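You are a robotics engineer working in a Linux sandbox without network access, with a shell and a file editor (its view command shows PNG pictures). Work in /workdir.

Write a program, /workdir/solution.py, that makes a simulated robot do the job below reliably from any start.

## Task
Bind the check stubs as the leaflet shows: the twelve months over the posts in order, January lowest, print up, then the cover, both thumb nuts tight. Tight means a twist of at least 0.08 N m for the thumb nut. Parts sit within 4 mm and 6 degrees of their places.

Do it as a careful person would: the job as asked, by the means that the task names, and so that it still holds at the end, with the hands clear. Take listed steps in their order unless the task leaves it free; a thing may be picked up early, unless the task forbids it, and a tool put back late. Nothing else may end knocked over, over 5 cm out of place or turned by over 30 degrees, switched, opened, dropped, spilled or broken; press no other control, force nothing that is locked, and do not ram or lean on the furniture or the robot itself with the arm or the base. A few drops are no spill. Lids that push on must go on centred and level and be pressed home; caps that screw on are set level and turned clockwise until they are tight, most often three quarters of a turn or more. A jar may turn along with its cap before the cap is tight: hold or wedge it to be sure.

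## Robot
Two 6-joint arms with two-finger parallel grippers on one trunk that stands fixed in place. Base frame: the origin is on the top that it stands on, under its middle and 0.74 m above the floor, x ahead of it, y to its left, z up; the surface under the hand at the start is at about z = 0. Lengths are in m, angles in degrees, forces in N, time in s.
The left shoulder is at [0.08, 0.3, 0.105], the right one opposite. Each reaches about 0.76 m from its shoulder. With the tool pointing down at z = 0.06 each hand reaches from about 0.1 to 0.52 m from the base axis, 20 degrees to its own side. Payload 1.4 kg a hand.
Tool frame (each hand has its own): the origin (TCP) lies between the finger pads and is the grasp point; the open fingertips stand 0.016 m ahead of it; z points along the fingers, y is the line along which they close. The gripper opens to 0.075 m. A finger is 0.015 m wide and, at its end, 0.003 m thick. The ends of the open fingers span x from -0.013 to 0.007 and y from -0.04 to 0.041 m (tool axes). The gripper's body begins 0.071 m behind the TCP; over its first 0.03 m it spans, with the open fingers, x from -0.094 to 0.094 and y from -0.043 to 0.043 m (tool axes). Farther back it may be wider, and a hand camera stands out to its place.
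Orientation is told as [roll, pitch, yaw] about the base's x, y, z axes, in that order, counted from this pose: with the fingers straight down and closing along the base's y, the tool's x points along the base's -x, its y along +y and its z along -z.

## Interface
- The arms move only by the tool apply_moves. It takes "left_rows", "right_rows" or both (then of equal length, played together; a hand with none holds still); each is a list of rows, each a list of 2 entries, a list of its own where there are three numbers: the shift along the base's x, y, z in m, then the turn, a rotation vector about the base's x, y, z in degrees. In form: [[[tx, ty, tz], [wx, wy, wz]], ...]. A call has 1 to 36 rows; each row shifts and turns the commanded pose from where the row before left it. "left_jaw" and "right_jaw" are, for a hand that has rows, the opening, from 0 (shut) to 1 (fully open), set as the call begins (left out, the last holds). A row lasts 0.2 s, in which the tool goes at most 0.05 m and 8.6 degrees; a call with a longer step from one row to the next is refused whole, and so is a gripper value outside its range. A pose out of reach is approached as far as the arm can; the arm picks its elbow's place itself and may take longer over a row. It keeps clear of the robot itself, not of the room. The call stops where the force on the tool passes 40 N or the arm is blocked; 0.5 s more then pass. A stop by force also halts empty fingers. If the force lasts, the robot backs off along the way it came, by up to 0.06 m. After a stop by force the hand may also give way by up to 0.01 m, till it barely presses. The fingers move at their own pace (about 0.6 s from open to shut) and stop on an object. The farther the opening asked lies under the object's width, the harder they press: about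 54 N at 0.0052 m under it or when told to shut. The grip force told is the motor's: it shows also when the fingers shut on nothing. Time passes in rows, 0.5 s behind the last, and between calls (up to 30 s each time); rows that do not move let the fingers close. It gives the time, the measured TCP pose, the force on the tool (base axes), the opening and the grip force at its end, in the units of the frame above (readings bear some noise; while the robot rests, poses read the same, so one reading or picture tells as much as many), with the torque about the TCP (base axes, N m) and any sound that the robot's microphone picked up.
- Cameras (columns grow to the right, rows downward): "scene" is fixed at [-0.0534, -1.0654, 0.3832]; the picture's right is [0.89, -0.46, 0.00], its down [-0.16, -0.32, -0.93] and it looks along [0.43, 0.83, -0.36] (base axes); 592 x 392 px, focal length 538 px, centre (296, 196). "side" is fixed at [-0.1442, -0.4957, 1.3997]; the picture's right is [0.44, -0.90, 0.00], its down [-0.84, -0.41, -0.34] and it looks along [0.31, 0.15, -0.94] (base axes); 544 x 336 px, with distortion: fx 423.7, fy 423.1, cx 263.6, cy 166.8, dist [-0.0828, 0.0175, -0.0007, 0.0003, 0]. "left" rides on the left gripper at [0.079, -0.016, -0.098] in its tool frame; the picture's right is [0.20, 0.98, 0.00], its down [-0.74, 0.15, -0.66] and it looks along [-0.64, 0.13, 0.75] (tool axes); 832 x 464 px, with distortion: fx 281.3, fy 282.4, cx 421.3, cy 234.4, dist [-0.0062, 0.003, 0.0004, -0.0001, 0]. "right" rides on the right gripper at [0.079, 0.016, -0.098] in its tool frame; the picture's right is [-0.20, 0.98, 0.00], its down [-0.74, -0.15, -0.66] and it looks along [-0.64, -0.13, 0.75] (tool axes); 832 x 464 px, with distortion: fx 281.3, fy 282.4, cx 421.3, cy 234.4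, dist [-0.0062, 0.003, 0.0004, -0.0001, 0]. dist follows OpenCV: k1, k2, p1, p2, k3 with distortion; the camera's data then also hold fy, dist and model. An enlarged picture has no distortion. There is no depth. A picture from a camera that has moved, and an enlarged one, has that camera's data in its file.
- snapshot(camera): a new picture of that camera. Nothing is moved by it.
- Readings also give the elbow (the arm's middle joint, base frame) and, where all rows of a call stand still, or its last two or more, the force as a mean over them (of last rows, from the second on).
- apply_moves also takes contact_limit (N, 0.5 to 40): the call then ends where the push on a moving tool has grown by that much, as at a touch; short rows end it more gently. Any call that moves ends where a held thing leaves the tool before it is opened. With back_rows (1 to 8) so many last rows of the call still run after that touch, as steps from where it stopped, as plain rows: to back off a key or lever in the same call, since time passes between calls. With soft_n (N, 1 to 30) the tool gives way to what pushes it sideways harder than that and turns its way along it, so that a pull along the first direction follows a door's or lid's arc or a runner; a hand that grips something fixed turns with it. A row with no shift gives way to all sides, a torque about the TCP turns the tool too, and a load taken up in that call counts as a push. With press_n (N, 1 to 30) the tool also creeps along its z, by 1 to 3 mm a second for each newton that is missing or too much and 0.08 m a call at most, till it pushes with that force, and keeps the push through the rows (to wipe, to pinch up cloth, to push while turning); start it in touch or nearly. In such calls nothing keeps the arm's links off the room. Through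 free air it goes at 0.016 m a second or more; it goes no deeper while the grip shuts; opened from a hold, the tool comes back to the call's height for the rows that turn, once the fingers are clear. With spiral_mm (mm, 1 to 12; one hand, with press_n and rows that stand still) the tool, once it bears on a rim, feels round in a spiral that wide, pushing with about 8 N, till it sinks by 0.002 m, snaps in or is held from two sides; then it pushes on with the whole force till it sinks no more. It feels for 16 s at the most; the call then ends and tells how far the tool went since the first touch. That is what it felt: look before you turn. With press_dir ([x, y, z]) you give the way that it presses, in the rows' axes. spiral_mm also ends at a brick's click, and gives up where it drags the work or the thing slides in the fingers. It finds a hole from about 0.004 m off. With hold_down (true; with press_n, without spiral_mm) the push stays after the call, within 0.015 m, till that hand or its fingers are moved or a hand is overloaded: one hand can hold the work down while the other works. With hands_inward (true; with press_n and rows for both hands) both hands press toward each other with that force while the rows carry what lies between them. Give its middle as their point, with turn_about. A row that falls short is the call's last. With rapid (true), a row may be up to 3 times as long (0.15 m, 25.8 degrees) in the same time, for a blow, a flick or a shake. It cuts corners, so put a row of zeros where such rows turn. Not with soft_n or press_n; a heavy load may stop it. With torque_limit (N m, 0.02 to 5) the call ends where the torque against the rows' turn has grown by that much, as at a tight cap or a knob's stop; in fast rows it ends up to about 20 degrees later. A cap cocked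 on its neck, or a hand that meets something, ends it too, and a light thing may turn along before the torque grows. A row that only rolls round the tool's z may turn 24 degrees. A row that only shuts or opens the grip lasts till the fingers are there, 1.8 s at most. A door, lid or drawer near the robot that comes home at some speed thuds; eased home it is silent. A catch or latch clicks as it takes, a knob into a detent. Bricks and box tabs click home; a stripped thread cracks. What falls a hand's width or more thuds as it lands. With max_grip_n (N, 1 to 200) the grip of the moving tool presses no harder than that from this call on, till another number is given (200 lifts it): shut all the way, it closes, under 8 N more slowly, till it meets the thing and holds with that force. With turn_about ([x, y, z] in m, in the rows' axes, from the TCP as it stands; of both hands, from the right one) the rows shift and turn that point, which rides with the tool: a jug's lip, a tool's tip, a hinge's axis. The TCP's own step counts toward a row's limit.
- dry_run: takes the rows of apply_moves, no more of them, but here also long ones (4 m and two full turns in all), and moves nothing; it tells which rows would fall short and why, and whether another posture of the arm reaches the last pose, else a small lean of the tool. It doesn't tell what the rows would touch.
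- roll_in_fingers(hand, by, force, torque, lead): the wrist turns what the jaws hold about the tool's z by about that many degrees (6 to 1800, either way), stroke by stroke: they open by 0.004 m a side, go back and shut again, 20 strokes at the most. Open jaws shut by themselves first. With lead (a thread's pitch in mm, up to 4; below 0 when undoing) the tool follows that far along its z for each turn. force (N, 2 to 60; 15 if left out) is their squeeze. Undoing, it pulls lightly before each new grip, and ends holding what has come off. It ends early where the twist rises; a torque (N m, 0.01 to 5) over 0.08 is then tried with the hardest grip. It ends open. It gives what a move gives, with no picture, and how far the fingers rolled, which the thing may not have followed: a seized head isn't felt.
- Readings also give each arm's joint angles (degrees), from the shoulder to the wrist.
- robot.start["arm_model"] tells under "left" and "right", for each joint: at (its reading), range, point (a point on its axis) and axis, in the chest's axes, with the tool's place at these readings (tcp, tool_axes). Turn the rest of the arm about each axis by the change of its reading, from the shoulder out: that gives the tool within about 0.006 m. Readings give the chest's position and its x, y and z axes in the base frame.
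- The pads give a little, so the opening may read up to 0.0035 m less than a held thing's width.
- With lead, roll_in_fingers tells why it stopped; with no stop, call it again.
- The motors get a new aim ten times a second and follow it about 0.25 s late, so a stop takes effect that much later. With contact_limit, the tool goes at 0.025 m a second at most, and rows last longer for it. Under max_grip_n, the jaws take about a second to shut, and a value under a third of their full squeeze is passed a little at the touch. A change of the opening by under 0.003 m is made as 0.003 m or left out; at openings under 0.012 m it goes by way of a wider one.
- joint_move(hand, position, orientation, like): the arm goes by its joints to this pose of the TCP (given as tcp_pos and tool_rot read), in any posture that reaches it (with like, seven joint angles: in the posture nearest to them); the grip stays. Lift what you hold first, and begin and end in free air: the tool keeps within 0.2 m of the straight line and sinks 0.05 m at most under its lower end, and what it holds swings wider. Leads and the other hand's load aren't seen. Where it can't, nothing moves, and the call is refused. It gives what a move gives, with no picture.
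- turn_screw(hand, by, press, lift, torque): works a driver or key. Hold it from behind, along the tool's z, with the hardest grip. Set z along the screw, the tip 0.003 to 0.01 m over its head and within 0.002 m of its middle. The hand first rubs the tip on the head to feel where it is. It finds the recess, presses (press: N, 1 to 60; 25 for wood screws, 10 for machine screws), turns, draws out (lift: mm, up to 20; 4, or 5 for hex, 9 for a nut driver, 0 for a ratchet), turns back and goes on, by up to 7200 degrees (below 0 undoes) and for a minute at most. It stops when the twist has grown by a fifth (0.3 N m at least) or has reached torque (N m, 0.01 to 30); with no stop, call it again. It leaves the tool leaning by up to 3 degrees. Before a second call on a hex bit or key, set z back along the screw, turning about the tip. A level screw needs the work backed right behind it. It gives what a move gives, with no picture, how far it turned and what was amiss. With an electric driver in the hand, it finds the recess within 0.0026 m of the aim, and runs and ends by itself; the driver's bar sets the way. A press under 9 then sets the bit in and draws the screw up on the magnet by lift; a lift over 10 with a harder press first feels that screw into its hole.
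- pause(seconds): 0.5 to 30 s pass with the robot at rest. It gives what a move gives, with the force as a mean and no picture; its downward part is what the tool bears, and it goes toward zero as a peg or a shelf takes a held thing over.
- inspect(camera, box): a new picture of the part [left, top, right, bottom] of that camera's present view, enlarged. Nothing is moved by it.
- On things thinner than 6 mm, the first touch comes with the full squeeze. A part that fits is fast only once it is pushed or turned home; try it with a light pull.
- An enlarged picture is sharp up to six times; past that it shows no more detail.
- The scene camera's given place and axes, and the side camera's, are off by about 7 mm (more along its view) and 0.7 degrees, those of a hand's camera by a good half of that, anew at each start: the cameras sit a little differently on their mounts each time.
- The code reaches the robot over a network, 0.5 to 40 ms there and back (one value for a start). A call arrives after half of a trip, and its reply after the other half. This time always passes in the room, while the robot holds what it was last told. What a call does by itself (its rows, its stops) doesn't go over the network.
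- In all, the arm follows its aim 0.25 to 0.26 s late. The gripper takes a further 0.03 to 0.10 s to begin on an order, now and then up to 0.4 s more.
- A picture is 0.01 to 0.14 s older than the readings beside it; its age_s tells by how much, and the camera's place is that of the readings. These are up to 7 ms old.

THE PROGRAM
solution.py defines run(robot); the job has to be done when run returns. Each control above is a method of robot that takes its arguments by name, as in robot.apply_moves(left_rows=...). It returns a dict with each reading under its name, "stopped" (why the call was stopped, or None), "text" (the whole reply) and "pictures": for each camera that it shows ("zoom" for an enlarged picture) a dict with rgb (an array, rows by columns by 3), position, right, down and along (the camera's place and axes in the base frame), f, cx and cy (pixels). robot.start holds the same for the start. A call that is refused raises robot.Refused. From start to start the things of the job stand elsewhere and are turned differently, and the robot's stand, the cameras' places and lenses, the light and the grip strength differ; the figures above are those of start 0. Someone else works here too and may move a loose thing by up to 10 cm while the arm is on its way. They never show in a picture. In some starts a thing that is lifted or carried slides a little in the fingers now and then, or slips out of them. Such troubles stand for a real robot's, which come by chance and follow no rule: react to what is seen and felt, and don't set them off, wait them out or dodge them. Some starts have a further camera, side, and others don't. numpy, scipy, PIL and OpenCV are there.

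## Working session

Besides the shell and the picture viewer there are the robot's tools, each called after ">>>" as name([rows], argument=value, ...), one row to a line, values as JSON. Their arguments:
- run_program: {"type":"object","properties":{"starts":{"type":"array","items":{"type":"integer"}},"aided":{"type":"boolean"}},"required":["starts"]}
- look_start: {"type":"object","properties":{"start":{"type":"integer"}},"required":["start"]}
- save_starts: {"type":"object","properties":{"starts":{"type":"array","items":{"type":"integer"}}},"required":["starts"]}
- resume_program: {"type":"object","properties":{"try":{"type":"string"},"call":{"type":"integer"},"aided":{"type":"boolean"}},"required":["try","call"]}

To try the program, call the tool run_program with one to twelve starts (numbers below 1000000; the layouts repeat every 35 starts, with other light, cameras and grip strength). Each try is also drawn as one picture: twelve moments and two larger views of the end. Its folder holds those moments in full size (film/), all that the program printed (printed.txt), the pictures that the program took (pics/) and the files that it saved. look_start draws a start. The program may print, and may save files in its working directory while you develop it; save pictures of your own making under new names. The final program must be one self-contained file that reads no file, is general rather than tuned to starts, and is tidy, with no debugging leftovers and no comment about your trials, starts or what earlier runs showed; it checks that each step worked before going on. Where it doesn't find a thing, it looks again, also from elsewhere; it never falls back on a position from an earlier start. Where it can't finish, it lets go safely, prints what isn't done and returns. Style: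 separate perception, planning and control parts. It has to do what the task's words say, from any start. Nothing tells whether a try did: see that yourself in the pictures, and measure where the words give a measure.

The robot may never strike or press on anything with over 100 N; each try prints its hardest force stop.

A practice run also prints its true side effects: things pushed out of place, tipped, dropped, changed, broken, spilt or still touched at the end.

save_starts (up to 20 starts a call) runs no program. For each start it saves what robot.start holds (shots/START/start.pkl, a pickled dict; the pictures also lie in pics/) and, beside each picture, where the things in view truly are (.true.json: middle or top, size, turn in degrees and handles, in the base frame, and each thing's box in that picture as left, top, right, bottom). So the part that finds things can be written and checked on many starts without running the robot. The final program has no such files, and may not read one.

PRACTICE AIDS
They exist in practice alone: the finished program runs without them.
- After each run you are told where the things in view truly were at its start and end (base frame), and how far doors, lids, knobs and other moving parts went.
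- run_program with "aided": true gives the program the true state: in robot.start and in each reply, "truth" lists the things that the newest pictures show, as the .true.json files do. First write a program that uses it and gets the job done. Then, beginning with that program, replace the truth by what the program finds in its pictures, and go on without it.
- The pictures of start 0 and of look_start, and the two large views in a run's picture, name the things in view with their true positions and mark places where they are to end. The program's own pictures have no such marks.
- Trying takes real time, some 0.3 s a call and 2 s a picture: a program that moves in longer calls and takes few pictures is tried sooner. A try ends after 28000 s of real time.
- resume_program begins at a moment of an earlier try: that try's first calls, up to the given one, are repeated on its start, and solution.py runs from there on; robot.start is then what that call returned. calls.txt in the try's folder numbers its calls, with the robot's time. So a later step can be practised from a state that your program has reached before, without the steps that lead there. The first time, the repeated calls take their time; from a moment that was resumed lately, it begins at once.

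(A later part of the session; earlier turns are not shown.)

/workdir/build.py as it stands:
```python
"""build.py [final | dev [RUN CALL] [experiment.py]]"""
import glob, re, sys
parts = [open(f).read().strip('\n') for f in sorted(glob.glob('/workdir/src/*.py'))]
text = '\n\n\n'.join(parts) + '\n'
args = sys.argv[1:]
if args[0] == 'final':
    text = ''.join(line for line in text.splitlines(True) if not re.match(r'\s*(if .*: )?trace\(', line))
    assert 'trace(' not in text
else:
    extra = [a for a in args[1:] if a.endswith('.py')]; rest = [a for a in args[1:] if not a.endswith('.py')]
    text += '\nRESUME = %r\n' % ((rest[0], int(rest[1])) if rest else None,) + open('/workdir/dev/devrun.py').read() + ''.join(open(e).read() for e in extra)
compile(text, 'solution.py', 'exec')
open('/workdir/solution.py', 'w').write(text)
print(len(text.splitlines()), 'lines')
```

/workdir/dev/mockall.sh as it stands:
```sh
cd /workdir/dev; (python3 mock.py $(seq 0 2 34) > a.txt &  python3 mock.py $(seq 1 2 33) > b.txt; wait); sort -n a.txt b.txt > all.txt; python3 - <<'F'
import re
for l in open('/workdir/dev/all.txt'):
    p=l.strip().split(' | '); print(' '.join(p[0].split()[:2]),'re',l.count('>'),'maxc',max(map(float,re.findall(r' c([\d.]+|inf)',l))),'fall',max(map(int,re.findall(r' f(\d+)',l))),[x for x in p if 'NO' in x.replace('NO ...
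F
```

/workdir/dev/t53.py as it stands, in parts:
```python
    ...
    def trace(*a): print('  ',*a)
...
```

```bash
cd /workdir; python3 build.py final; python3 -m pyflakes solution.py 2>&1 | head; awk 'length>130' solution.py | wc -l; awk 'length>120' solution.py | wc -l; python3 - <<'F'
import re,ast,collections
s=open('/workdir/solution.py').read(); t=ast.parse(s); words=collections.Counter(re.findall(r'[A-Za-z_]\w*',s))
names=set()
for n in ast.walk(t):
    if isinstance(n,(ast.FunctionDef,ast.ClassDef)): names.add(n.name)
    if isinstance(n,ast.Name) and isinstance(n.ctx,ast.Store): names.add(n.id)
    if isinstance(n,ast.Attribute) and isinstance(n.ctx,ast.Store): names.add(n.attr)
    if isinstance(n,ast.alias): names.add(n.asname or n.name)
print('once:',[n for n in names if words[n]==1])
for f in ast.walk(t):
    if isinstance(f,ast.FunctionDef):
        st={n.id for n in ast.walk(f) if isinstance(n,ast.Name) and isinstance(n.ctx,ast.Store)}|{a.arg for a in f.args.args}
        ld={n.id for n in ast.walk(f) if isinstance(n,ast.Name) and isinstance(n.ctx,ast.Load)}
        if st-ld-{'_','self'}: print(f.name,st-ld-{'_','self'})
F
grep -n "^# ====\|^# ----" solution.py; bash dev/mockall.sh | cut -c1-110 | awk '$6>2.9 || /NO/'
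```

```text
2842 lines
python3.13: No module named pyflakes
5
28
once: ['__getitem__', 'collections']
rest {'name'}
grips {'name'}
rest {'name'}
screw {'count'}
18:# ================================================================ the parts
66:# ---------------------------------------------------------------- geometry
163:# ---------------------------------------------------------------- the arms' kinematics
326:# ================================================================ perception
1469:# ================================================================ planning
2073:# ================================================================ control
0 8s re 1 maxc 3.4 fall 62 []
1 10s re 2 maxc 3.0 fall 55 ['1 10s EARLY COV r-1 a-15 u-10 >']
9 10s re 2 maxc 4.0 fall 60 []
15 13s re 6 maxc 3.4 fall 55 []
21 7s re 0 maxc 3.5 fall 62 []
24 7s re 0 maxc 3.5 fall 68 []
```

```bash
cd /workdir; grep -n "told" src/*.py; awk 'length>120 && !/trace\(/ {print FILENAME":"FNR": "$0}' src/*.py
```

```text
src/30_view.py:17:        self.told = pose(picture["position"], Rotation.from_matrix(axes).as_matrix())
src/36_print.py:49:    """The name of the leaf that has this pose in the picture; None if it cannot be told."""
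src/35_nuts.py:31:     rim = joined([Outline(corners + share * runs, np.cross(along, Z), along, np.zeros(len(runs))) for share in (0.33, 0.67)])
src/35_nuts.py:88:     rough = [fit_barrel(view, inverse(camera) @ pose(middle, facing(axis)) @ inverse(NUT_MIDDLE), spread) for axis in axes]
src/37_table.py:13:     strip = cv2.remap(busy.astype(np.float32), mosaic.pixel(carry(mat, grid)).astype(np.float32), None, cv2.INTER_LINEAR)
src/38_fingers.py:16:     axes = np.array([[-0.2031 * side, -0.7384, -0.6430], [0.9792, -0.1533 * side, -0.1332 * side], [0, -0.6567, 0.7542]])
src/38_fingers.py:23:         for corners, outward in ((FINGER_FRONT, Y * side), (FINGER_BACK, -X), (FINGER_TIP[:2], Z), (FINGER_TIP[::2], Z)):
src/42_scene.py:110:         """Takes it as known that a part lies flat, where the pictures agree with that, and that no leaf is sunk in the table."""
src/42_scene.py:264:                 self.belief.attach(name, FILE, best @ inverse(self.last_seen[FILE]) @ self.last_seen[name], self.THREADED)
src/50_space.py:102:         """For an array of tool poses: 0 if at ease, more near a joint's end or the body, endless if out of reach or in touch."""
src/52_obstacles.py:10:     return Box(foot @ pose(turn=rotation(Y * LEAFLET_LEAN)), (0, -half_width, 0), (0.2, half_width, LEAFLET_HEIGHT), 5 * MM)
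src/52_obstacles.py:18:         boxes += [Box(foot, (-0.02, -0.02, 0), (0.02, 0.02, 0.105), 22 * MM), Box(foot, (-0.036, -0.102, 0), (0.036, 0.102, 0.01))]
src/52_obstacles.py:22:             boxes += [capsule(chain[0], chain[0] + Z * 0.02, 62 * MM), Box(tool, (-0.1, -0.06, -0.19), (0.11, 0.06, 0.02))]
src/52_obstacles.py:37:     return [table] if scene.mat is None else [table, Box(scene.mat, MAT_SIZE * [-0.5, -0.5, -1], MAT_SIZE * [0.5, 0.5, 0])]
src/52_obstacles.py:54:     boxes = [Box(frame, *bounds_of(name), PART_ROUNDING) for name, frame in scene.bodies().items() if name not in without]
src/54_viewpoints.py:28:         return np.array([lens.shows(lens.project(carry(inverse(tool @ self.model.mount), points)), 10).sum() for tool in tools])
src/54_viewpoints.py:47:         worth = self.quality(postures, point[None], radius)[:, 0] / np.maximum(np.linalg.norm(places - point, axis=1), 0.2)
src/57_leaf_plans.py:8:     SLIDES = np.array([pose(rotation(Z * about * DEG) @ X * length * MM) for about in range(0, 360, 15) for length in (40, 70, 100)])
src/57_leaf_plans.py:35:             costs = router.strain(tools) + router.strain(raised(APPROACH) @ tools, 3 * MM) / 2 + self.distrust(hand, tools)
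src/57_leaf_plans.py:60:         """For each tool pose in the leaf's frame: the cost, the leaf's lean, and the lowest height that it can go to."""
src/58_nut_plans.py:19:         self.screwing = np.array([grip_pose(leaning_tool(0, lean), NUT_SIZE[2] - 3 * MM) for lean in self.SCREWING_LEANS])
src/58_nut_plans.py:20:         others = np.array([NUT_MIDDLE @ pose(turn=leaning_tool(0, lean)) @ raised(-12 * MM) for lean in self.OTHER_LEANS])
src/58_nut_plans.py:36:         strain = sum(router.strain(self.scene.seat(name) @ raised(height) @ spun, 0.0) / 2 for height in (NUT_HOME, self.OVERHEAD))
src/58_nut_plans.py:53:         for spot, tip, spin in zip(super().spots(name, count), itertools.cycle((0, 0, 0, 25, 110)), itertools.cycle(self.SPINS)):
src/62_worker.py:48:         tools = np.array([pose(step) @ self.arm.tool for step in itertools.product((-15 * MM, 0, 15 * MM), repeat=3) if any(step)])
src/62_worker.py:117:             options = {hand: self.viewpoints[hand].close_to(self.router(hand), point, radius, tried) for hand in self.free_hands()}
src/63_courier.py:31:         """Looks for the file or its top leaf, a little farther off if need be; the file counts as lost if neither is seen."""
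src/64_binder.py:22:         if name not in seen or read_leaf(look.view, self.scene.belief.expect(look.hand, look.q, name)[0]) not in (name, None):
src/64_binder.py:60:         tools = np.array([worker.tool_for(self.planner.over_posts(name, HOVER) @ pose(aside) @ lean) for aside in self.STANDOFFS])
src/64_binder.py:64:         costs = np.minimum(costs, 99) - worker.viewpoints[worker.arm.hand].count_shown(tools, posts, scene.held) * (costs < 99)
```

```bash
cd /workdir; ls; cat build.py; cat src/00_head.py; sed -n 1,40p src/30_view.py; awk 'length>120 && !/trace\(/ {print FILENAME":"FNR": "$0}' src/*.py
```

```text
bak
build.py
dev
pics
runs
shots
solution.py
src
start0
"""build.py [final | dev [RUN CALL] [experiment.py]]"""
import glob, re, sys
parts = [open(f).read().strip('\n') for f in sorted(glob.glob('/workdir/src/*.py'))]
text = '\n\n\n'.join(parts) + '\n'
args = sys.argv[1:]
if args[0] == 'final':
    text = ''.join(line for line in text.splitlines(True) if not re.match(r'\s*(if .*: )?trace\(', line))
    assert 'trace(' not in text
else:
    extra = [a for a in args[1:] if a.endswith('.py')]; rest = [a for a in args[1:] if not a.endswith('.py')]
    text += '\nRESUME = %r\n' % ((rest[0], int(rest[1])) if rest else None,) + open('/workdir/dev/devrun.py').read() + ''.join(open(e).read() for e in extra)
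compile(text, 'solution.py', 'exec')
open('/workdir/solution.py', 'w').write(text)
print(len(text.splitlines()), 'lines')
import collections
import contextlib
import copy
import functools
import itertools
import math
from dataclasses import dataclass, field

import cv2
import numpy as np
from scipy import ndimage
from scipy.spatial.transform import Rotation

MM = 0.001
DEG = math.pi / 180
# ================================================================ perception

PIXEL_MIDDLE = 0.5
GAMMA = 2.2


class View:
    """One picture with its lens. Poses of things are given in the camera's frame."""

    def __init__(self, picture):
        self.rgb = np.asarray(picture["rgb"], np.float32)
        self.height, self.width = self.rgb.shape[:2]
        self.focal = np.array([picture["f"], picture.get("fy", picture["f"])], float)
        self.centre = np.array([picture["cx"], picture["cy"]], float)
        self.dist = np.asarray(picture.get("dist", np.zeros(5)), float)
        axes = np.column_stack([picture["right"], picture["down"], picture["along"]])
        self.told = pose(picture["position"], Rotation.from_matrix(axes).as_matrix())
        self.hidden = np.zeros((self.height, self.width), np.uint8)

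    def project(self, points):
        """Pixels of points in the camera's frame."""
        points = np.asarray(points, float)
        depth = np.maximum(points[..., 2], 1e-3)
        x, y = points[..., 0] / depth, points[..., 1] / depth
        k1, k2, p1, p2, k3 = self.dist
        r2 = np.minimum(x * x + y * y, 4.0)
        gain = 1 + r2 * (k1 + r2 * (k2 + r2 * k3))
        bent = np.stack([x * gain + 2 * p1 * x * y + p2 * (r2 + 2 * x * x),
                         y * gain + 2 * p2 * x * y + p1 * (r2 + 2 * y * y)], -1)
        return bent * self.focal + self.centre - PIXEL_MIDDLE

    def rays(self, pixels):
        """Unit directions, in the camera's frame, of the given pixels."""
        pixels = np.asarray(pixels, float)
        rays = np.ones(pixels.shape[:-1] + (3,))
        rays[..., :2] = (pixels - self.centre) / self.focal
        for _ in range(4):
            rays[..., :2] += (pixels - self.project(rays)) / self.focal
        return rays / np.linalg.norm(rays, axis=-1, keepdims=True)

src/35_nuts.py:31:     rim = joined([Outline(corners + share * runs, np.cross(along, Z), along, np.zeros(len(runs))) for share in (0.33, 0.67)])
src/35_nuts.py:88:     rough = [fit_barrel(view, inverse(camera) @ pose(middle, facing(axis)) @ inverse(NUT_MIDDLE), spread) for axis in axes]
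src/37_table.py:13:     strip = cv2.remap(busy.astype(np.float32), mosaic.pixel(carry(mat, grid)).astype(np.float32), None, cv2.INTER_LINEAR)
src/38_fingers.py:16:     axes = np.array([[-0.2031 * side, -0.7384, -0.6430], [0.9792, -0.1533 * side, -0.1332 * side], [0, -0.6567, 0.7542]])
src/38_fingers.py:23:         for corners, outward in ((FINGER_FRONT, Y * side), (FINGER_BACK, -X), (FINGER_TIP[:2], Z), (FINGER_TIP[::2], Z)):
src/42_scene.py:110:         """Takes it as known that a part lies flat, where the pictures agree with that, and that no leaf is sunk in the table."""
src/42_scene.py:264:                 self.belief.attach(name, FILE, best @ inverse(self.last_seen[FILE]) @ self.last_seen[name], self.THREADED)
src/50_space.py:102:         """For an array of tool poses: 0 if at ease, more near a joint's end or the body, endless if out of reach or in touch."""
src/52_obstacles.py:10:     return Box(foot @ pose(turn=rotation(Y * LEAFLET_LEAN)), (0, -half_width, 0), (0.2, half_width, LEAFLET_HEIGHT), 5 * MM)
src/52_obstacles.py:18:         boxes += [Box(foot, (-0.02, -0.02, 0), (0.02, 0.02, 0.105), 22 * MM), Box(foot, (-0.036, -0.102, 0), (0.036, 0.102, 0.01))]
src/52_obstacles.py:22:             boxes += [capsule(chain[0], chain[0] + Z * 0.02, 62 * MM), Box(tool, (-0.1, -0.06, -0.19), (0.11, 0.06, 0.02))]
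src/52_obstacles.py:37:     return [table] if scene.mat is None else [table, Box(scene.mat, MAT_SIZE * [-0.5, -0.5, -1], MAT_SIZE * [0.5, 0.5, 0])]
src/52_obstacles.py:54:     boxes = [Box(frame, *bounds_of(name), PART_ROUNDING) for name, frame in scene.bodies().items() if name not in without]
src/54_viewpoints.py:28:         return np.array([lens.shows(lens.project(carry(inverse(tool @ self.model.mount), points)), 10).sum() for tool in tools])
src/54_viewpoints.py:47:         worth = self.quality(postures, point[None], radius)[:, 0] / np.maximum(np.linalg.norm(places - point, axis=1), 0.2)
src/57_leaf_plans.py:8:     SLIDES = np.array([pose(rotation(Z * about * DEG) @ X * length * MM) for about in range(0, 360, 15) for length in (40, 70, 100)])
src/57_leaf_plans.py:35:             costs = router.strain(tools) + router.strain(raised(APPROACH) @ tools, 3 * MM) / 2 + self.distrust(hand, tools)
src/57_leaf_plans.py:60:         """For each tool pose in the leaf's frame: the cost, the leaf's lean, and the lowest height that it can go to."""
src/58_nut_plans.py:19:         self.screwing = np.array([grip_pose(leaning_tool(0, lean), NUT_SIZE[2] - 3 * MM) for lean in self.SCREWING_LEANS])
src/58_nut_plans.py:20:         others = np.array([NUT_MIDDLE @ pose(turn=leaning_tool(0, lean)) @ raised(-12 * MM) for lean in self.OTHER_LEANS])
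src/58_nut_plans.py:36:         strain = sum(router.strain(self.scene.seat(name) @ raised(height) @ spun, 0.0) / 2 for height in (NUT_HOME, self.OVERHEAD))
src/58_nut_plans.py:53:         for spot, tip, spin in zip(super().spots(name, count), itertools.cycle((0, 0, 0, 25, 110)), itertools.cycle(self.SPINS)):
src/62_worker.py:48:         tools = np.array([pose(step) @ self.arm.tool for step in itertools.product((-15 * MM, 0, 15 * MM), repeat=3) if any(step)])
src/62_worker.py:117:             options = {hand: self.viewpoints[hand].close_to(self.router(hand), point, radius, tried) for hand in self.free_hands()}
src/63_courier.py:31:         """Looks for the file or its top leaf, a little farther off if need be; the file counts as lost if neither is seen."""
src/64_binder.py:22:         if name not in seen or read_leaf(look.view, self.scene.belief.expect(look.hand, look.q, name)[0]) not in (name, None):
src/64_binder.py:60:         tools = np.array([worker.tool_for(self.planner.over_posts(name, HOVER) @ pose(aside) @ lean) for aside in self.STANDOFFS])
src/64_binder.py:64:         costs = np.minimum(costs, 99) - worker.viewpoints[worker.arm.hand].count_shown(tools, posts, scene.held) * (costs < 99)
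```

```bash
cd /workdir; wc -l src/*.py; cat dev/ed.py; cat dev/mockall.sh; cat src/80_job.py
```

```text
    15 src/00_head.py
    46 src/05_parts.py
    95 src/10_geometry.py
    91 src/20_kinematics.py
    68 src/22_model.py
    87 src/30_view.py
   177 src/32_edges.py
    73 src/33_plan_view.py
    64 src/34_leaves.py
    35 src/35_file.py
   120 src/35_nuts.py
    54 src/36_print.py
    48 src/37_table.py
    55 src/38_fingers.py
   118 src/40_belief.py
   294 src/42_scene.py
   164 src/50_space.py
    68 src/52_obstacles.py
    50 src/54_viewpoints.py
   180 src/56_plans.py
    71 src/57_leaf_plans.py
    59 src/58_nut_plans.py
   112 src/60_arm.py
   234 src/62_worker.py
    37 src/63_courier.py
   109 src/64_binder.py
   188 src/66_fastener.py
    91 src/80_job.py
  2803 total
def sub(p,*pairs):
    p='/workdir/src/'+p; s=open(p).read()
    for a,b in pairs:
        assert s.count(a)==1,(p,a,s.count(a)); s=s.replace(a,b)
    open(p,'w').write(s)
def cut(p,a,b,new):
    p='/workdir/src/'+p; s=open(p).read(); i=s.index(a); j=s.index(b,i) if b else len(s); open(p,'w').write(s[:i]+new+s[j:])
cd /workdir/dev; (python3 mock.py $(seq 0 2 34) > a.txt &  python3 mock.py $(seq 1 2 33) > b.txt; wait); sort -n a.txt b.txt > all.txt; python3 - <<'F'
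import re
for l in open('/workdir/dev/all.txt'):
    p=l.strip().split(' | '); print(' '.join(p[0].split()[:2]),'re',l.count('>'),'maxc',max(map(float,re.findall(r' c([\d.]+|inf)',l))),'fall',max(map(int,re.findall(r' f(\d+)',l))),[x for x in p if 'NO' in x.replace('NOV','') or x.count('>')>1 or 'EARLY' in x or 'SLID' in x])
F
class Job:
    """The steps of the leaflet in their order, each tried again after a setback."""
    SETBACKS, STEPS = 16, 40

    def __init__(self, robot):
        self.worker = Worker(robot)
        self.scene = self.worker.scene
        self.binder, self.fastener = Binder(self.worker), Fastener(self.worker)

    def courier(self, name):
        return self.fastener if name in NUTS else self.binder

    def undone(self):
        return [name for name in LEAVES + NUTS if name not in self.scene.stack + self.scene.tight]

    def do(self):
        if self.scene.mat is None:
            self.take_stock()
        for name in self.undone():
            self.see_through(name)

    def take_stock(self):
        looks = self.worker.survey()
        with contextlib.suppress(Setback):
            self.fastener.examine(self.scene.nut_spots(looks))

    def see_through(self, name):
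        setbacks = []
        for _ in range(self.STEPS):
            trace("CHECKPOINT", self)
            try:
                self.step(name)
            except Exception as setback:
                trace("SETBACK", setback, "" if isinstance(setback, Setback) else traceback.format_exc())
                setbacks.append(setback)
                if len(setbacks) == self.SETBACKS:
                    raise
            if name not in self.undone():
                return
        raise Setback(f"no headway is made with {name}")

    def step(self, name):
        """Does the next thing that brings a part nearer to its place."""
        scene = self.scene
        if FILE not in scene.things:
            self.worker.search_file()
        elif scene.held:
            self.courier(scene.held.name).put_aside(scene.held.name)
        elif name not in scene.things:
            self.courier(name).search(name)
        elif name in scene.on_posts:
            self.fastener.screw(name)
        else:
            part, move = self.next_move(name)
            self.courier(part).carry_out(part, move)

    def next_move(self, name):
        """The part to move next, and how: one that would get walled in, the wanted one, or one that is in its way."""
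        for part in self.scene.loose_parts():
            move = part != name and self.courier(part).planner.precaution(part)
            if move:
                return part, move
        move = self.courier(name).planner.plan(name)
        if move.grip:
            return name, move
        for part in self.courier(name).planner.hindrances(name):
            move = self.courier(part).planner.detour(part)
            if move.grip:
                return part, move
        self.scene.lose(name)
        raise Setback(f"no grip found for {name}")

    def stand_clear(self):
        """Lets go of what is held, on a free spot if there is one, and parks the arm."""
            if self.scene.held:
                self.courier(self.scene.held.name).put_aside(self.scene.held.name)
        for _ in range(3):
            with contextlib.suppress(Setback):
                if self.scene.held:
                    self.worker.lay_down()
                return self.worker.park()


def run(robot):
    job = Job(robot)
    try:
        job.do()
    except Exception as setback:
        print(f"Giving up: {setback}. Not done: {', '.join(job.undone()).lower()}.")
    job.stand_clear()
```

```bash
cd /workdir; python3 - <<'F'
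import glob
for f in sorted(glob.glob('src/*.py')):
    L=open(f).read().split('\n')
    for i,l in enumerate(L):
        if len(l)>120 and 'trace(' not in l:
            print(f,i+1,len(l)); print('\n'.join(L[max(0,i-1):i+2])); print('--')
F
grep -n "told" src/*.py | head -30; grep -n "count" src/66_fastener.py
```

```text
src/35_nuts.py 31 125
    along = runs / norm(runs[0])
    rim = joined([Outline(corners + share * runs, np.cross(along, Z), along, np.zeros(len(runs))) for share in (0.33, 0.67)])
    edges = [rim.shifted(Z * near)]
--
src/35_nuts.py 88 123
    spread = covariance_of(3 * MM, np.array([8, 8, 0.1]) * DEG)
    rough = [fit_barrel(view, inverse(camera) @ pose(middle, facing(axis)) @ inverse(NUT_MIDDLE), spread) for axis in axes]
    rough.sort(key=lambda fit: -fit.count * (fit.support - 0.5))
--
src/37_table.py 13 121
    grid = np.stack(np.broadcast_arrays(behind[:, None], beside, 0.0), -1)
    strip = cv2.remap(busy.astype(np.float32), mosaic.pixel(carry(mat, grid)).astype(np.float32), None, cv2.INTER_LINEAR)
    half = round(LEAFLET_WIDTH / 2 / mosaic.STEP)
--
src/38_fingers.py 16 121
    side = 1 if hand == "right" else -1
    axes = np.array([[-0.2031 * side, -0.7384, -0.6430], [0.9792, -0.1533 * side, -0.1332 * side], [0, -0.6567, 0.7542]])
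    return pose((0.0784, 0.0163 * side, -0.098), Rotation.from_matrix(axes).as_matrix())
--
src/38_fingers.py 23 121
    for side in (-1, 1):
        for corners, outward in ((FINGER_FRONT, Y * side), (FINGER_BACK, -X), (FINGER_TIP[:2], Z), (FINGER_TIP[::2], Z)):
            points = finger_points(corners, side, opening)
--
src/42_scene.py 110 129
    def level(self, name):
        """Takes it as known that a part lies flat, where the pictures agree with that, and that no leaf is sunk in the table."""
        frame, ground = self.things[name], self.ground_under(name, self.things[name])
--
src/42_scene.py 264 122
            for name in (*self.stack[-1:], *self.on_posts):
                self.belief.attach(name, FILE, best @ inverse(self.last_seen[FILE]) @ self.last_seen[name], self.THREADED)
        return best is not None
--
src/50_space.py 102 129
    def strain(self, tools, gap=0.7 * MM):
        """For an array of tool poses: 0 if at ease, more near a joint's end or the body, endless if out of reach or in touch."""
        postures = self.model.joints(tools)
--
src/52_obstacles.py 10 124
def leaning_board(foot, half_width):
    return Box(foot @ pose(turn=rotation(Y * LEAFLET_LEAN)), (0, -half_width, 0), (0.2, half_width, LEAFLET_HEIGHT), 5 * MM)

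--
src/52_obstacles.py 18 131
        foot = pose(model.linkage.foot)
        boxes += [Box(foot, (-0.02, -0.02, 0), (0.02, 0.02, 0.105), 22 * MM), Box(foot, (-0.036, -0.102, 0), (0.036, 0.102, 0.01))]
        if other != hand:
--
src/52_obstacles.py 22 123
            boxes += [capsule(start, end, 45 * MM) for start, end in zip(chain, chain[1:])]
            boxes += [capsule(chain[0], chain[0] + Z * 0.02, 62 * MM), Box(tool, (-0.1, -0.06, -0.19), (0.11, 0.06, 0.02))]
    return boxes
--
src/52_obstacles.py 37 123
    table = Box(np.eye(4), (-1, -2, -0.1), (2, 2, 0))
    return [table] if scene.mat is None else [table, Box(scene.mat, MAT_SIZE * [-0.5, -0.5, -1], MAT_SIZE * [0.5, 0.5, 0])]

--
src/52_obstacles.py 54 122
                Box(np.eye(4), (-1, -2, 0), (2, 2, CLOTH_HEIGHT)), leaning_board(pose((0.44, 0, 0)), 2)]
    boxes = [Box(frame, *bounds_of(name), PART_ROUNDING) for name, frame in scene.bodies().items() if name not in without]
    boxes += file_boxes(scene) + [leaning_board(scene.leaflet, LEAFLET_WIDTH / 2 + 10 * MM)]
--
src/54_viewpoints.py 28 128
        lens = self.lens.without([carry(held.frame, box_corners(low - 3 * MM, high + 3 * MM))])
        return np.array([lens.shows(lens.project(carry(inverse(tool @ self.model.mount), points)), 10).sum() for tool in tools])

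--
src/54_viewpoints.py 47 123
        places = (self.model.forward(postures) @ self.model.mount)[:, :3, 3]
        worth = self.quality(postures, point[None], radius)[:, 0] / np.maximum(np.linalg.norm(places - point, axis=1), 0.2)
        for place in tried:
--
src/57_leaf_plans.py 8 133
                        for about in range(0, 360, 15) for lean in (-20, 0) for along in (-20, 0, 20)])
    SLIDES = np.array([pose(rotation(Z * about * DEG) @ X * length * MM) for about in range(0, 360, 15) for length in (40, 70, 100)])
    SLIDING = 4.0
--
src/57_leaf_plans.py 35 123
            router, tools = router_for(self.scene, hand, 0.0, [name]), frame @ self.TOUCHES
            costs = router.strain(tools) + router.strain(raised(APPROACH) @ tools, 3 * MM) / 2 + self.distrust(hand, tools)
            costs += np.linalg.norm(self.TOUCHES[:, :2, 3], axis=1) / (30 * MM)
--
src/57_leaf_plans.py 60 121
    def threading(self, hand, name, tools):
        """For each tool pose in the leaf's frame: the cost, the leaf's lean, and the lowest height that it can go to."""
        router = router_for(self.scene, hand, size_of(name)[1] + 2 * self.SIDE_ROOMS[0], [name])
--
src/58_nut_plans.py 19 122
        super().__init__(scene)
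        self.screwing = np.array([grip_pose(leaning_tool(0, lean), NUT_SIZE[2] - 3 * MM) for lean in self.SCREWING_LEANS])
        others = np.array([NUT_MIDDLE @ pose(turn=leaning_tool(0, lean)) @ raised(-12 * MM) for lean in self.OTHER_LEANS])
--
src/58_nut_plans.py 20 122
        self.screwing = np.array([grip_pose(leaning_tool(0, lean), NUT_SIZE[2] - 3 * MM) for lean in self.SCREWING_LEANS])
        others = np.array([NUT_MIDDLE @ pose(turn=leaning_tool(0, lean)) @ raised(-12 * MM) for lean in self.OTHER_LEANS])
        self.tools = (self.SPINS @ np.concatenate([self.screwing, others])[:, None]).reshape(-1, 4, 4)
--
src/58_nut_plans.py 36 131
        spun = self.SPINS[:, None] @ tools
        strain = sum(router.strain(self.scene.seat(name) @ raised(height) @ spun, 0.0) / 2 for height in (NUT_HOME, self.OVERHEAD))
        lengths = (12, 10, 8, 6, 4, 2)
--
src/58_nut_plans.py 53 129
        spots = []
        for spot, tip, spin in zip(super().spots(name, count), itertools.cycle((0, 0, 0, 25, 110)), itertools.cycle(self.SPINS)):
            frame = NUT_MIDDLE @ pose(turn=rotation(X * tip * DEG)) @ spin @ inverse(NUT_MIDDLE)
--
src/62_worker.py 48 131
        """Takes a short step to where there is more room, trying until the robot allows one."""
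        tools = np.array([pose(step) @ self.arm.tool for step in itertools.product((-15 * MM, 0, 15 * MM), repeat=3) if any(step)])
        for index in np.argsort(-self.router().gaps(np.nan_to_num(self.arm.model.joints(tools))))[:10]:
--
src/62_worker.py 117 131
        for _ in range(count):
            options = {hand: self.viewpoints[hand].close_to(self.router(hand), point, radius, tried) for hand in self.free_hands()}
            hand = max(options, key=lambda hand: options[hand][1] * (1.5 if hand == self.arm.hand else 1))
--
src/63_courier.py 31 126
    def sight_file(self):
        """Looks for the file or its top leaf, a little farther off if need be; the file counts as lost if neither is seen."""
        for times in (8, 0):
--
src/64_binder.py 22 126
        look, seen = self.worker.look(widely)
        if name not in seen or read_leaf(look.view, self.scene.belief.expect(look.hand, look.q, name)[0]) not in (name, None):
            self.scene.lose(name, was)
--
src/64_binder.py 60 130
        worker, scene, lean = self.worker, self.scene, self.way_down(name)[0]
        tools = np.array([worker.tool_for(self.planner.over_posts(name, HOVER) @ pose(aside) @ lean) for aside in self.STANDOFFS])
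        heights = np.linspace(POST_HEIGHT, max(stack_height(scene.stack), POST_HEIGHT / 2), 3)
--
src/64_binder.py 64 127
        costs = worker.router().strain(tools, 3 * MM) + np.linalg.norm(self.STANDOFFS * [1, 1, 2], axis=1) / (40 * MM)
        costs = np.minimum(costs, 99) - worker.viewpoints[worker.arm.hand].count_shown(tools, posts, scene.held) * (costs < 99)
        costs += sum(6 * (np.linalg.norm(self.STANDOFFS - aside, axis=1) < 39 * MM) for aside in tried)
--
src/30_view.py:17:        self.told = pose(picture["position"], Rotation.from_matrix(axes).as_matrix())
src/36_print.py:49:    """The name of the leaf that has this pose in the picture; None if it cannot be told."""
157:            for count in range(math.ceil((NUT_TURNS + 2) * 2 * math.pi / stroke.angle)):
164:                    trace("screwing", count, angle / DEG, withstood, gap / MM, yaw_of(self.scene.things[COVER]) / DEG)
```

```bash
cd /workdir; cp -r src bak/src_f; sed -n 1,30p src/58_nut_plans.py; sed -n 50,59p src/58_nut_plans.py; sed -n 108,125p src/62_worker.py; sed -n 1,12p src/57_leaf_plans.py; sed -n 15,30p src/64_binder.py; sed -n 56,68p src/64_binder.py; sed -n 255,266p src/42_scene.py
```

```text
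@dataclass
class Stroke:
    """A clockwise turn of a nut on its post: the tool's first pose in the frame of the seat, and the angle."""
    cost: float
    hand: str
    tool: np.ndarray
    angle: float


class NutPlanner(Planner):
    SPIN = 15 * DEG
    OVERHEAD = THREAD_LENGTH + 14 * MM
    SPINS = np.array([flat_pose(0, 0, 0, -angle) for angle in np.arange(0, 2 * math.pi - 1e-6, SPIN)])
    SCREWING_LEANS = np.arange(-35, 21, 5) * DEG
    OTHER_LEANS = np.array([30, 50, 60, 90, 145, 155, -50, -60, -90, -145, -155]) * DEG

    def __init__(self, scene):
        super().__init__(scene)
        self.screwing = np.array([grip_pose(leaning_tool(0, lean), NUT_SIZE[2] - 3 * MM) for lean in self.SCREWING_LEANS])
        others = np.array([NUT_MIDDLE @ pose(turn=leaning_tool(0, lean)) @ raised(-12 * MM) for lean in self.OTHER_LEANS])
        self.tools = (self.SPINS @ np.concatenate([self.screwing, others])[:, None]).reshape(-1, 4, 4)
        self.dislikes = np.r_[np.abs(self.SCREWING_LEANS + 10 * DEG) / (30 * DEG), np.ones(len(others))]

    def grips(self, name):
        """Grips across a nut's knurl, from all sides."""
        return self.tools, np.repeat(self.dislikes, len(self.SPINS))

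    def delivery(self, hand, name):
        costs = [stroke.cost for stroke in self.strokes(hand, name, self.screwing)]
        return np.repeat(costs + [np.inf] * len(self.OTHER_LEANS), len(self.SPINS))
    def spots(self, name, count=400):
        """A nut may also be let go on its rim: it then falls upright or, if tipped farther, onto its side."""
        spots = []
        for spot, tip, spin in zip(super().spots(name, count), itertools.cycle((0, 0, 0, 25, 110)), itertools.cycle(self.SPINS)):
            frame = NUT_MIDDLE @ pose(turn=rotation(X * tip * DEG)) @ spin @ inverse(NUT_MIDDLE)
            spots.append(raised((nut_height(frame) - NUT_SIZE[2]) / 2) @ spot @ frame)
        return np.array(spots).reshape(-1, 4, 4)

    def rest(self, name, spot):
        return fallen_flat(spot)
        for hand in self.free_hands():
            for goal in list(self.viewpoints[hand].sweep(self.router(hand), count)):
                if self.visit(hand, goal):
                    yield

    def look_around(self, point, radius, count):
        """Goes to so many different postures that show a point from nearby, and pauses at each."""
        tried = []
        for _ in range(count):
            options = {hand: self.viewpoints[hand].close_to(self.router(hand), point, radius, tried) for hand in self.free_hands()}
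            hand = max(options, key=lambda hand: options[hand][1] * (1.5 if hand == self.arm.hand else 1))
            model, goal = self.arms[hand].model, options[hand][0]
            tried.append((model.forward(goal) @ model.mount)[:3, 3])
            if self.visit(hand, goal):
                yield

    def look_back(self, name, count):
        """Goes to postures that show the surroundings of the place where a thing was last seen."""
class LeafPlanner(Planner):
    # Leans of a leaf about its holes' lower rims, which give the wrist more play over the posts.
    TILTS = np.array([0 * X, 4 * X, -4 * X, 4 * Y, -4 * Y, 6.5 * X, -6.5 * X]) * DEG
    RIMS = pose(HOLES.mean(0) - Z * PAD_SIZE[2])
    LEANS = RIMS @ np.array([pose(turn=rotation(tilt)) for tilt in TILTS]) @ inverse(RIMS)
    TOUCHES = np.array([grip_pose(leaning_tool(about * DEG, lean * DEG), 0.0, along * MM)
                        for about in range(0, 360, 15) for lean in (-20, 0) for along in (-20, 0, 20)])
    SLIDES = np.array([pose(rotation(Z * about * DEG) @ X * length * MM) for about in range(0, 360, 15) for length in (40, 70, 100)])
    SLIDING = 4.0

    @staticmethod
    @functools.cache
                return
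        raise Setback(f"{name} was not found")

    def confirm(self, name, widely=False):
        """Makes sure that a leaf lies where it is thought to, and that its print names no other."""
        was = self.scene.things[name]
        look, seen = self.worker.look(widely)
        if name not in seen or read_leaf(look.view, self.scene.belief.expect(look.hand, look.q, name)[0]) not in (name, None):
            self.scene.lose(name, was)
            raise Setback(f"{name} is not where it was")
        step = difference(was, self.scene.things[name])
        if norm(step[:3]) > 8 * MM or norm(step[3:]) > 5 * DEG:
            raise Setback(f"{name} has moved")

    def way_down(self, name):
        """With the leaf as it now lies in the fingers: its lean over the posts and the lowest height to go to."""

    def sight_posts(self, name, tried):
        """Holds the leaf near the posts, where the camera sees most of them from a new side; gives that standoff."""
        worker, scene, lean = self.worker, self.scene, self.way_down(name)[0]
        tools = np.array([worker.tool_for(self.planner.over_posts(name, HOVER) @ pose(aside) @ lean) for aside in self.STANDOFFS])
        heights = np.linspace(POST_HEIGHT, max(stack_height(scene.stack), POST_HEIGHT / 2), 3)
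        posts = carry(scene.things[FILE], np.array([post + Z * height for post in HOLES for height in heights]))
        costs = worker.router().strain(tools, 3 * MM) + np.linalg.norm(self.STANDOFFS * [1, 1, 2], axis=1) / (40 * MM)
        costs = np.minimum(costs, 99) - worker.viewpoints[worker.arm.hand].count_shown(tools, posts, scene.held) * (costs < 99)
        costs += sum(6 * (np.linalg.norm(self.STANDOFFS - aside, axis=1) < 39 * MM) for aside in tried)
        worker.travel(worker.arm.model.joints(tools[costs.argmin()]))
        self.sight_file()
        return self.STANDOFFS[costs.argmin()]
            frame = top @ flat_pose(0, 0, -height, about)
            fits = [self.fit(view, name, inverse(camera) @ frame @ raised(rise), covariance_of(3 * MM, 1.2 * DEG))
                    for view, camera in pictures for name, rise in zip((FILE, *self.stack[-1:]), (0.0, height))]
            worth = sum(fit.count * (fit.support - 0.6) for fit in fits if fit.support > 0.7)
            if worth > most:
                most, best = worth, frame
        if best is not None:
            self.belief.place(FILE, best, self.STANDING)
            for name in (*self.stack[-1:], *self.on_posts):
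                self.belief.attach(name, FILE, best @ inverse(self.last_seen[FILE]) @ self.last_seen[name], self.THREADED)
        return best is not None
```

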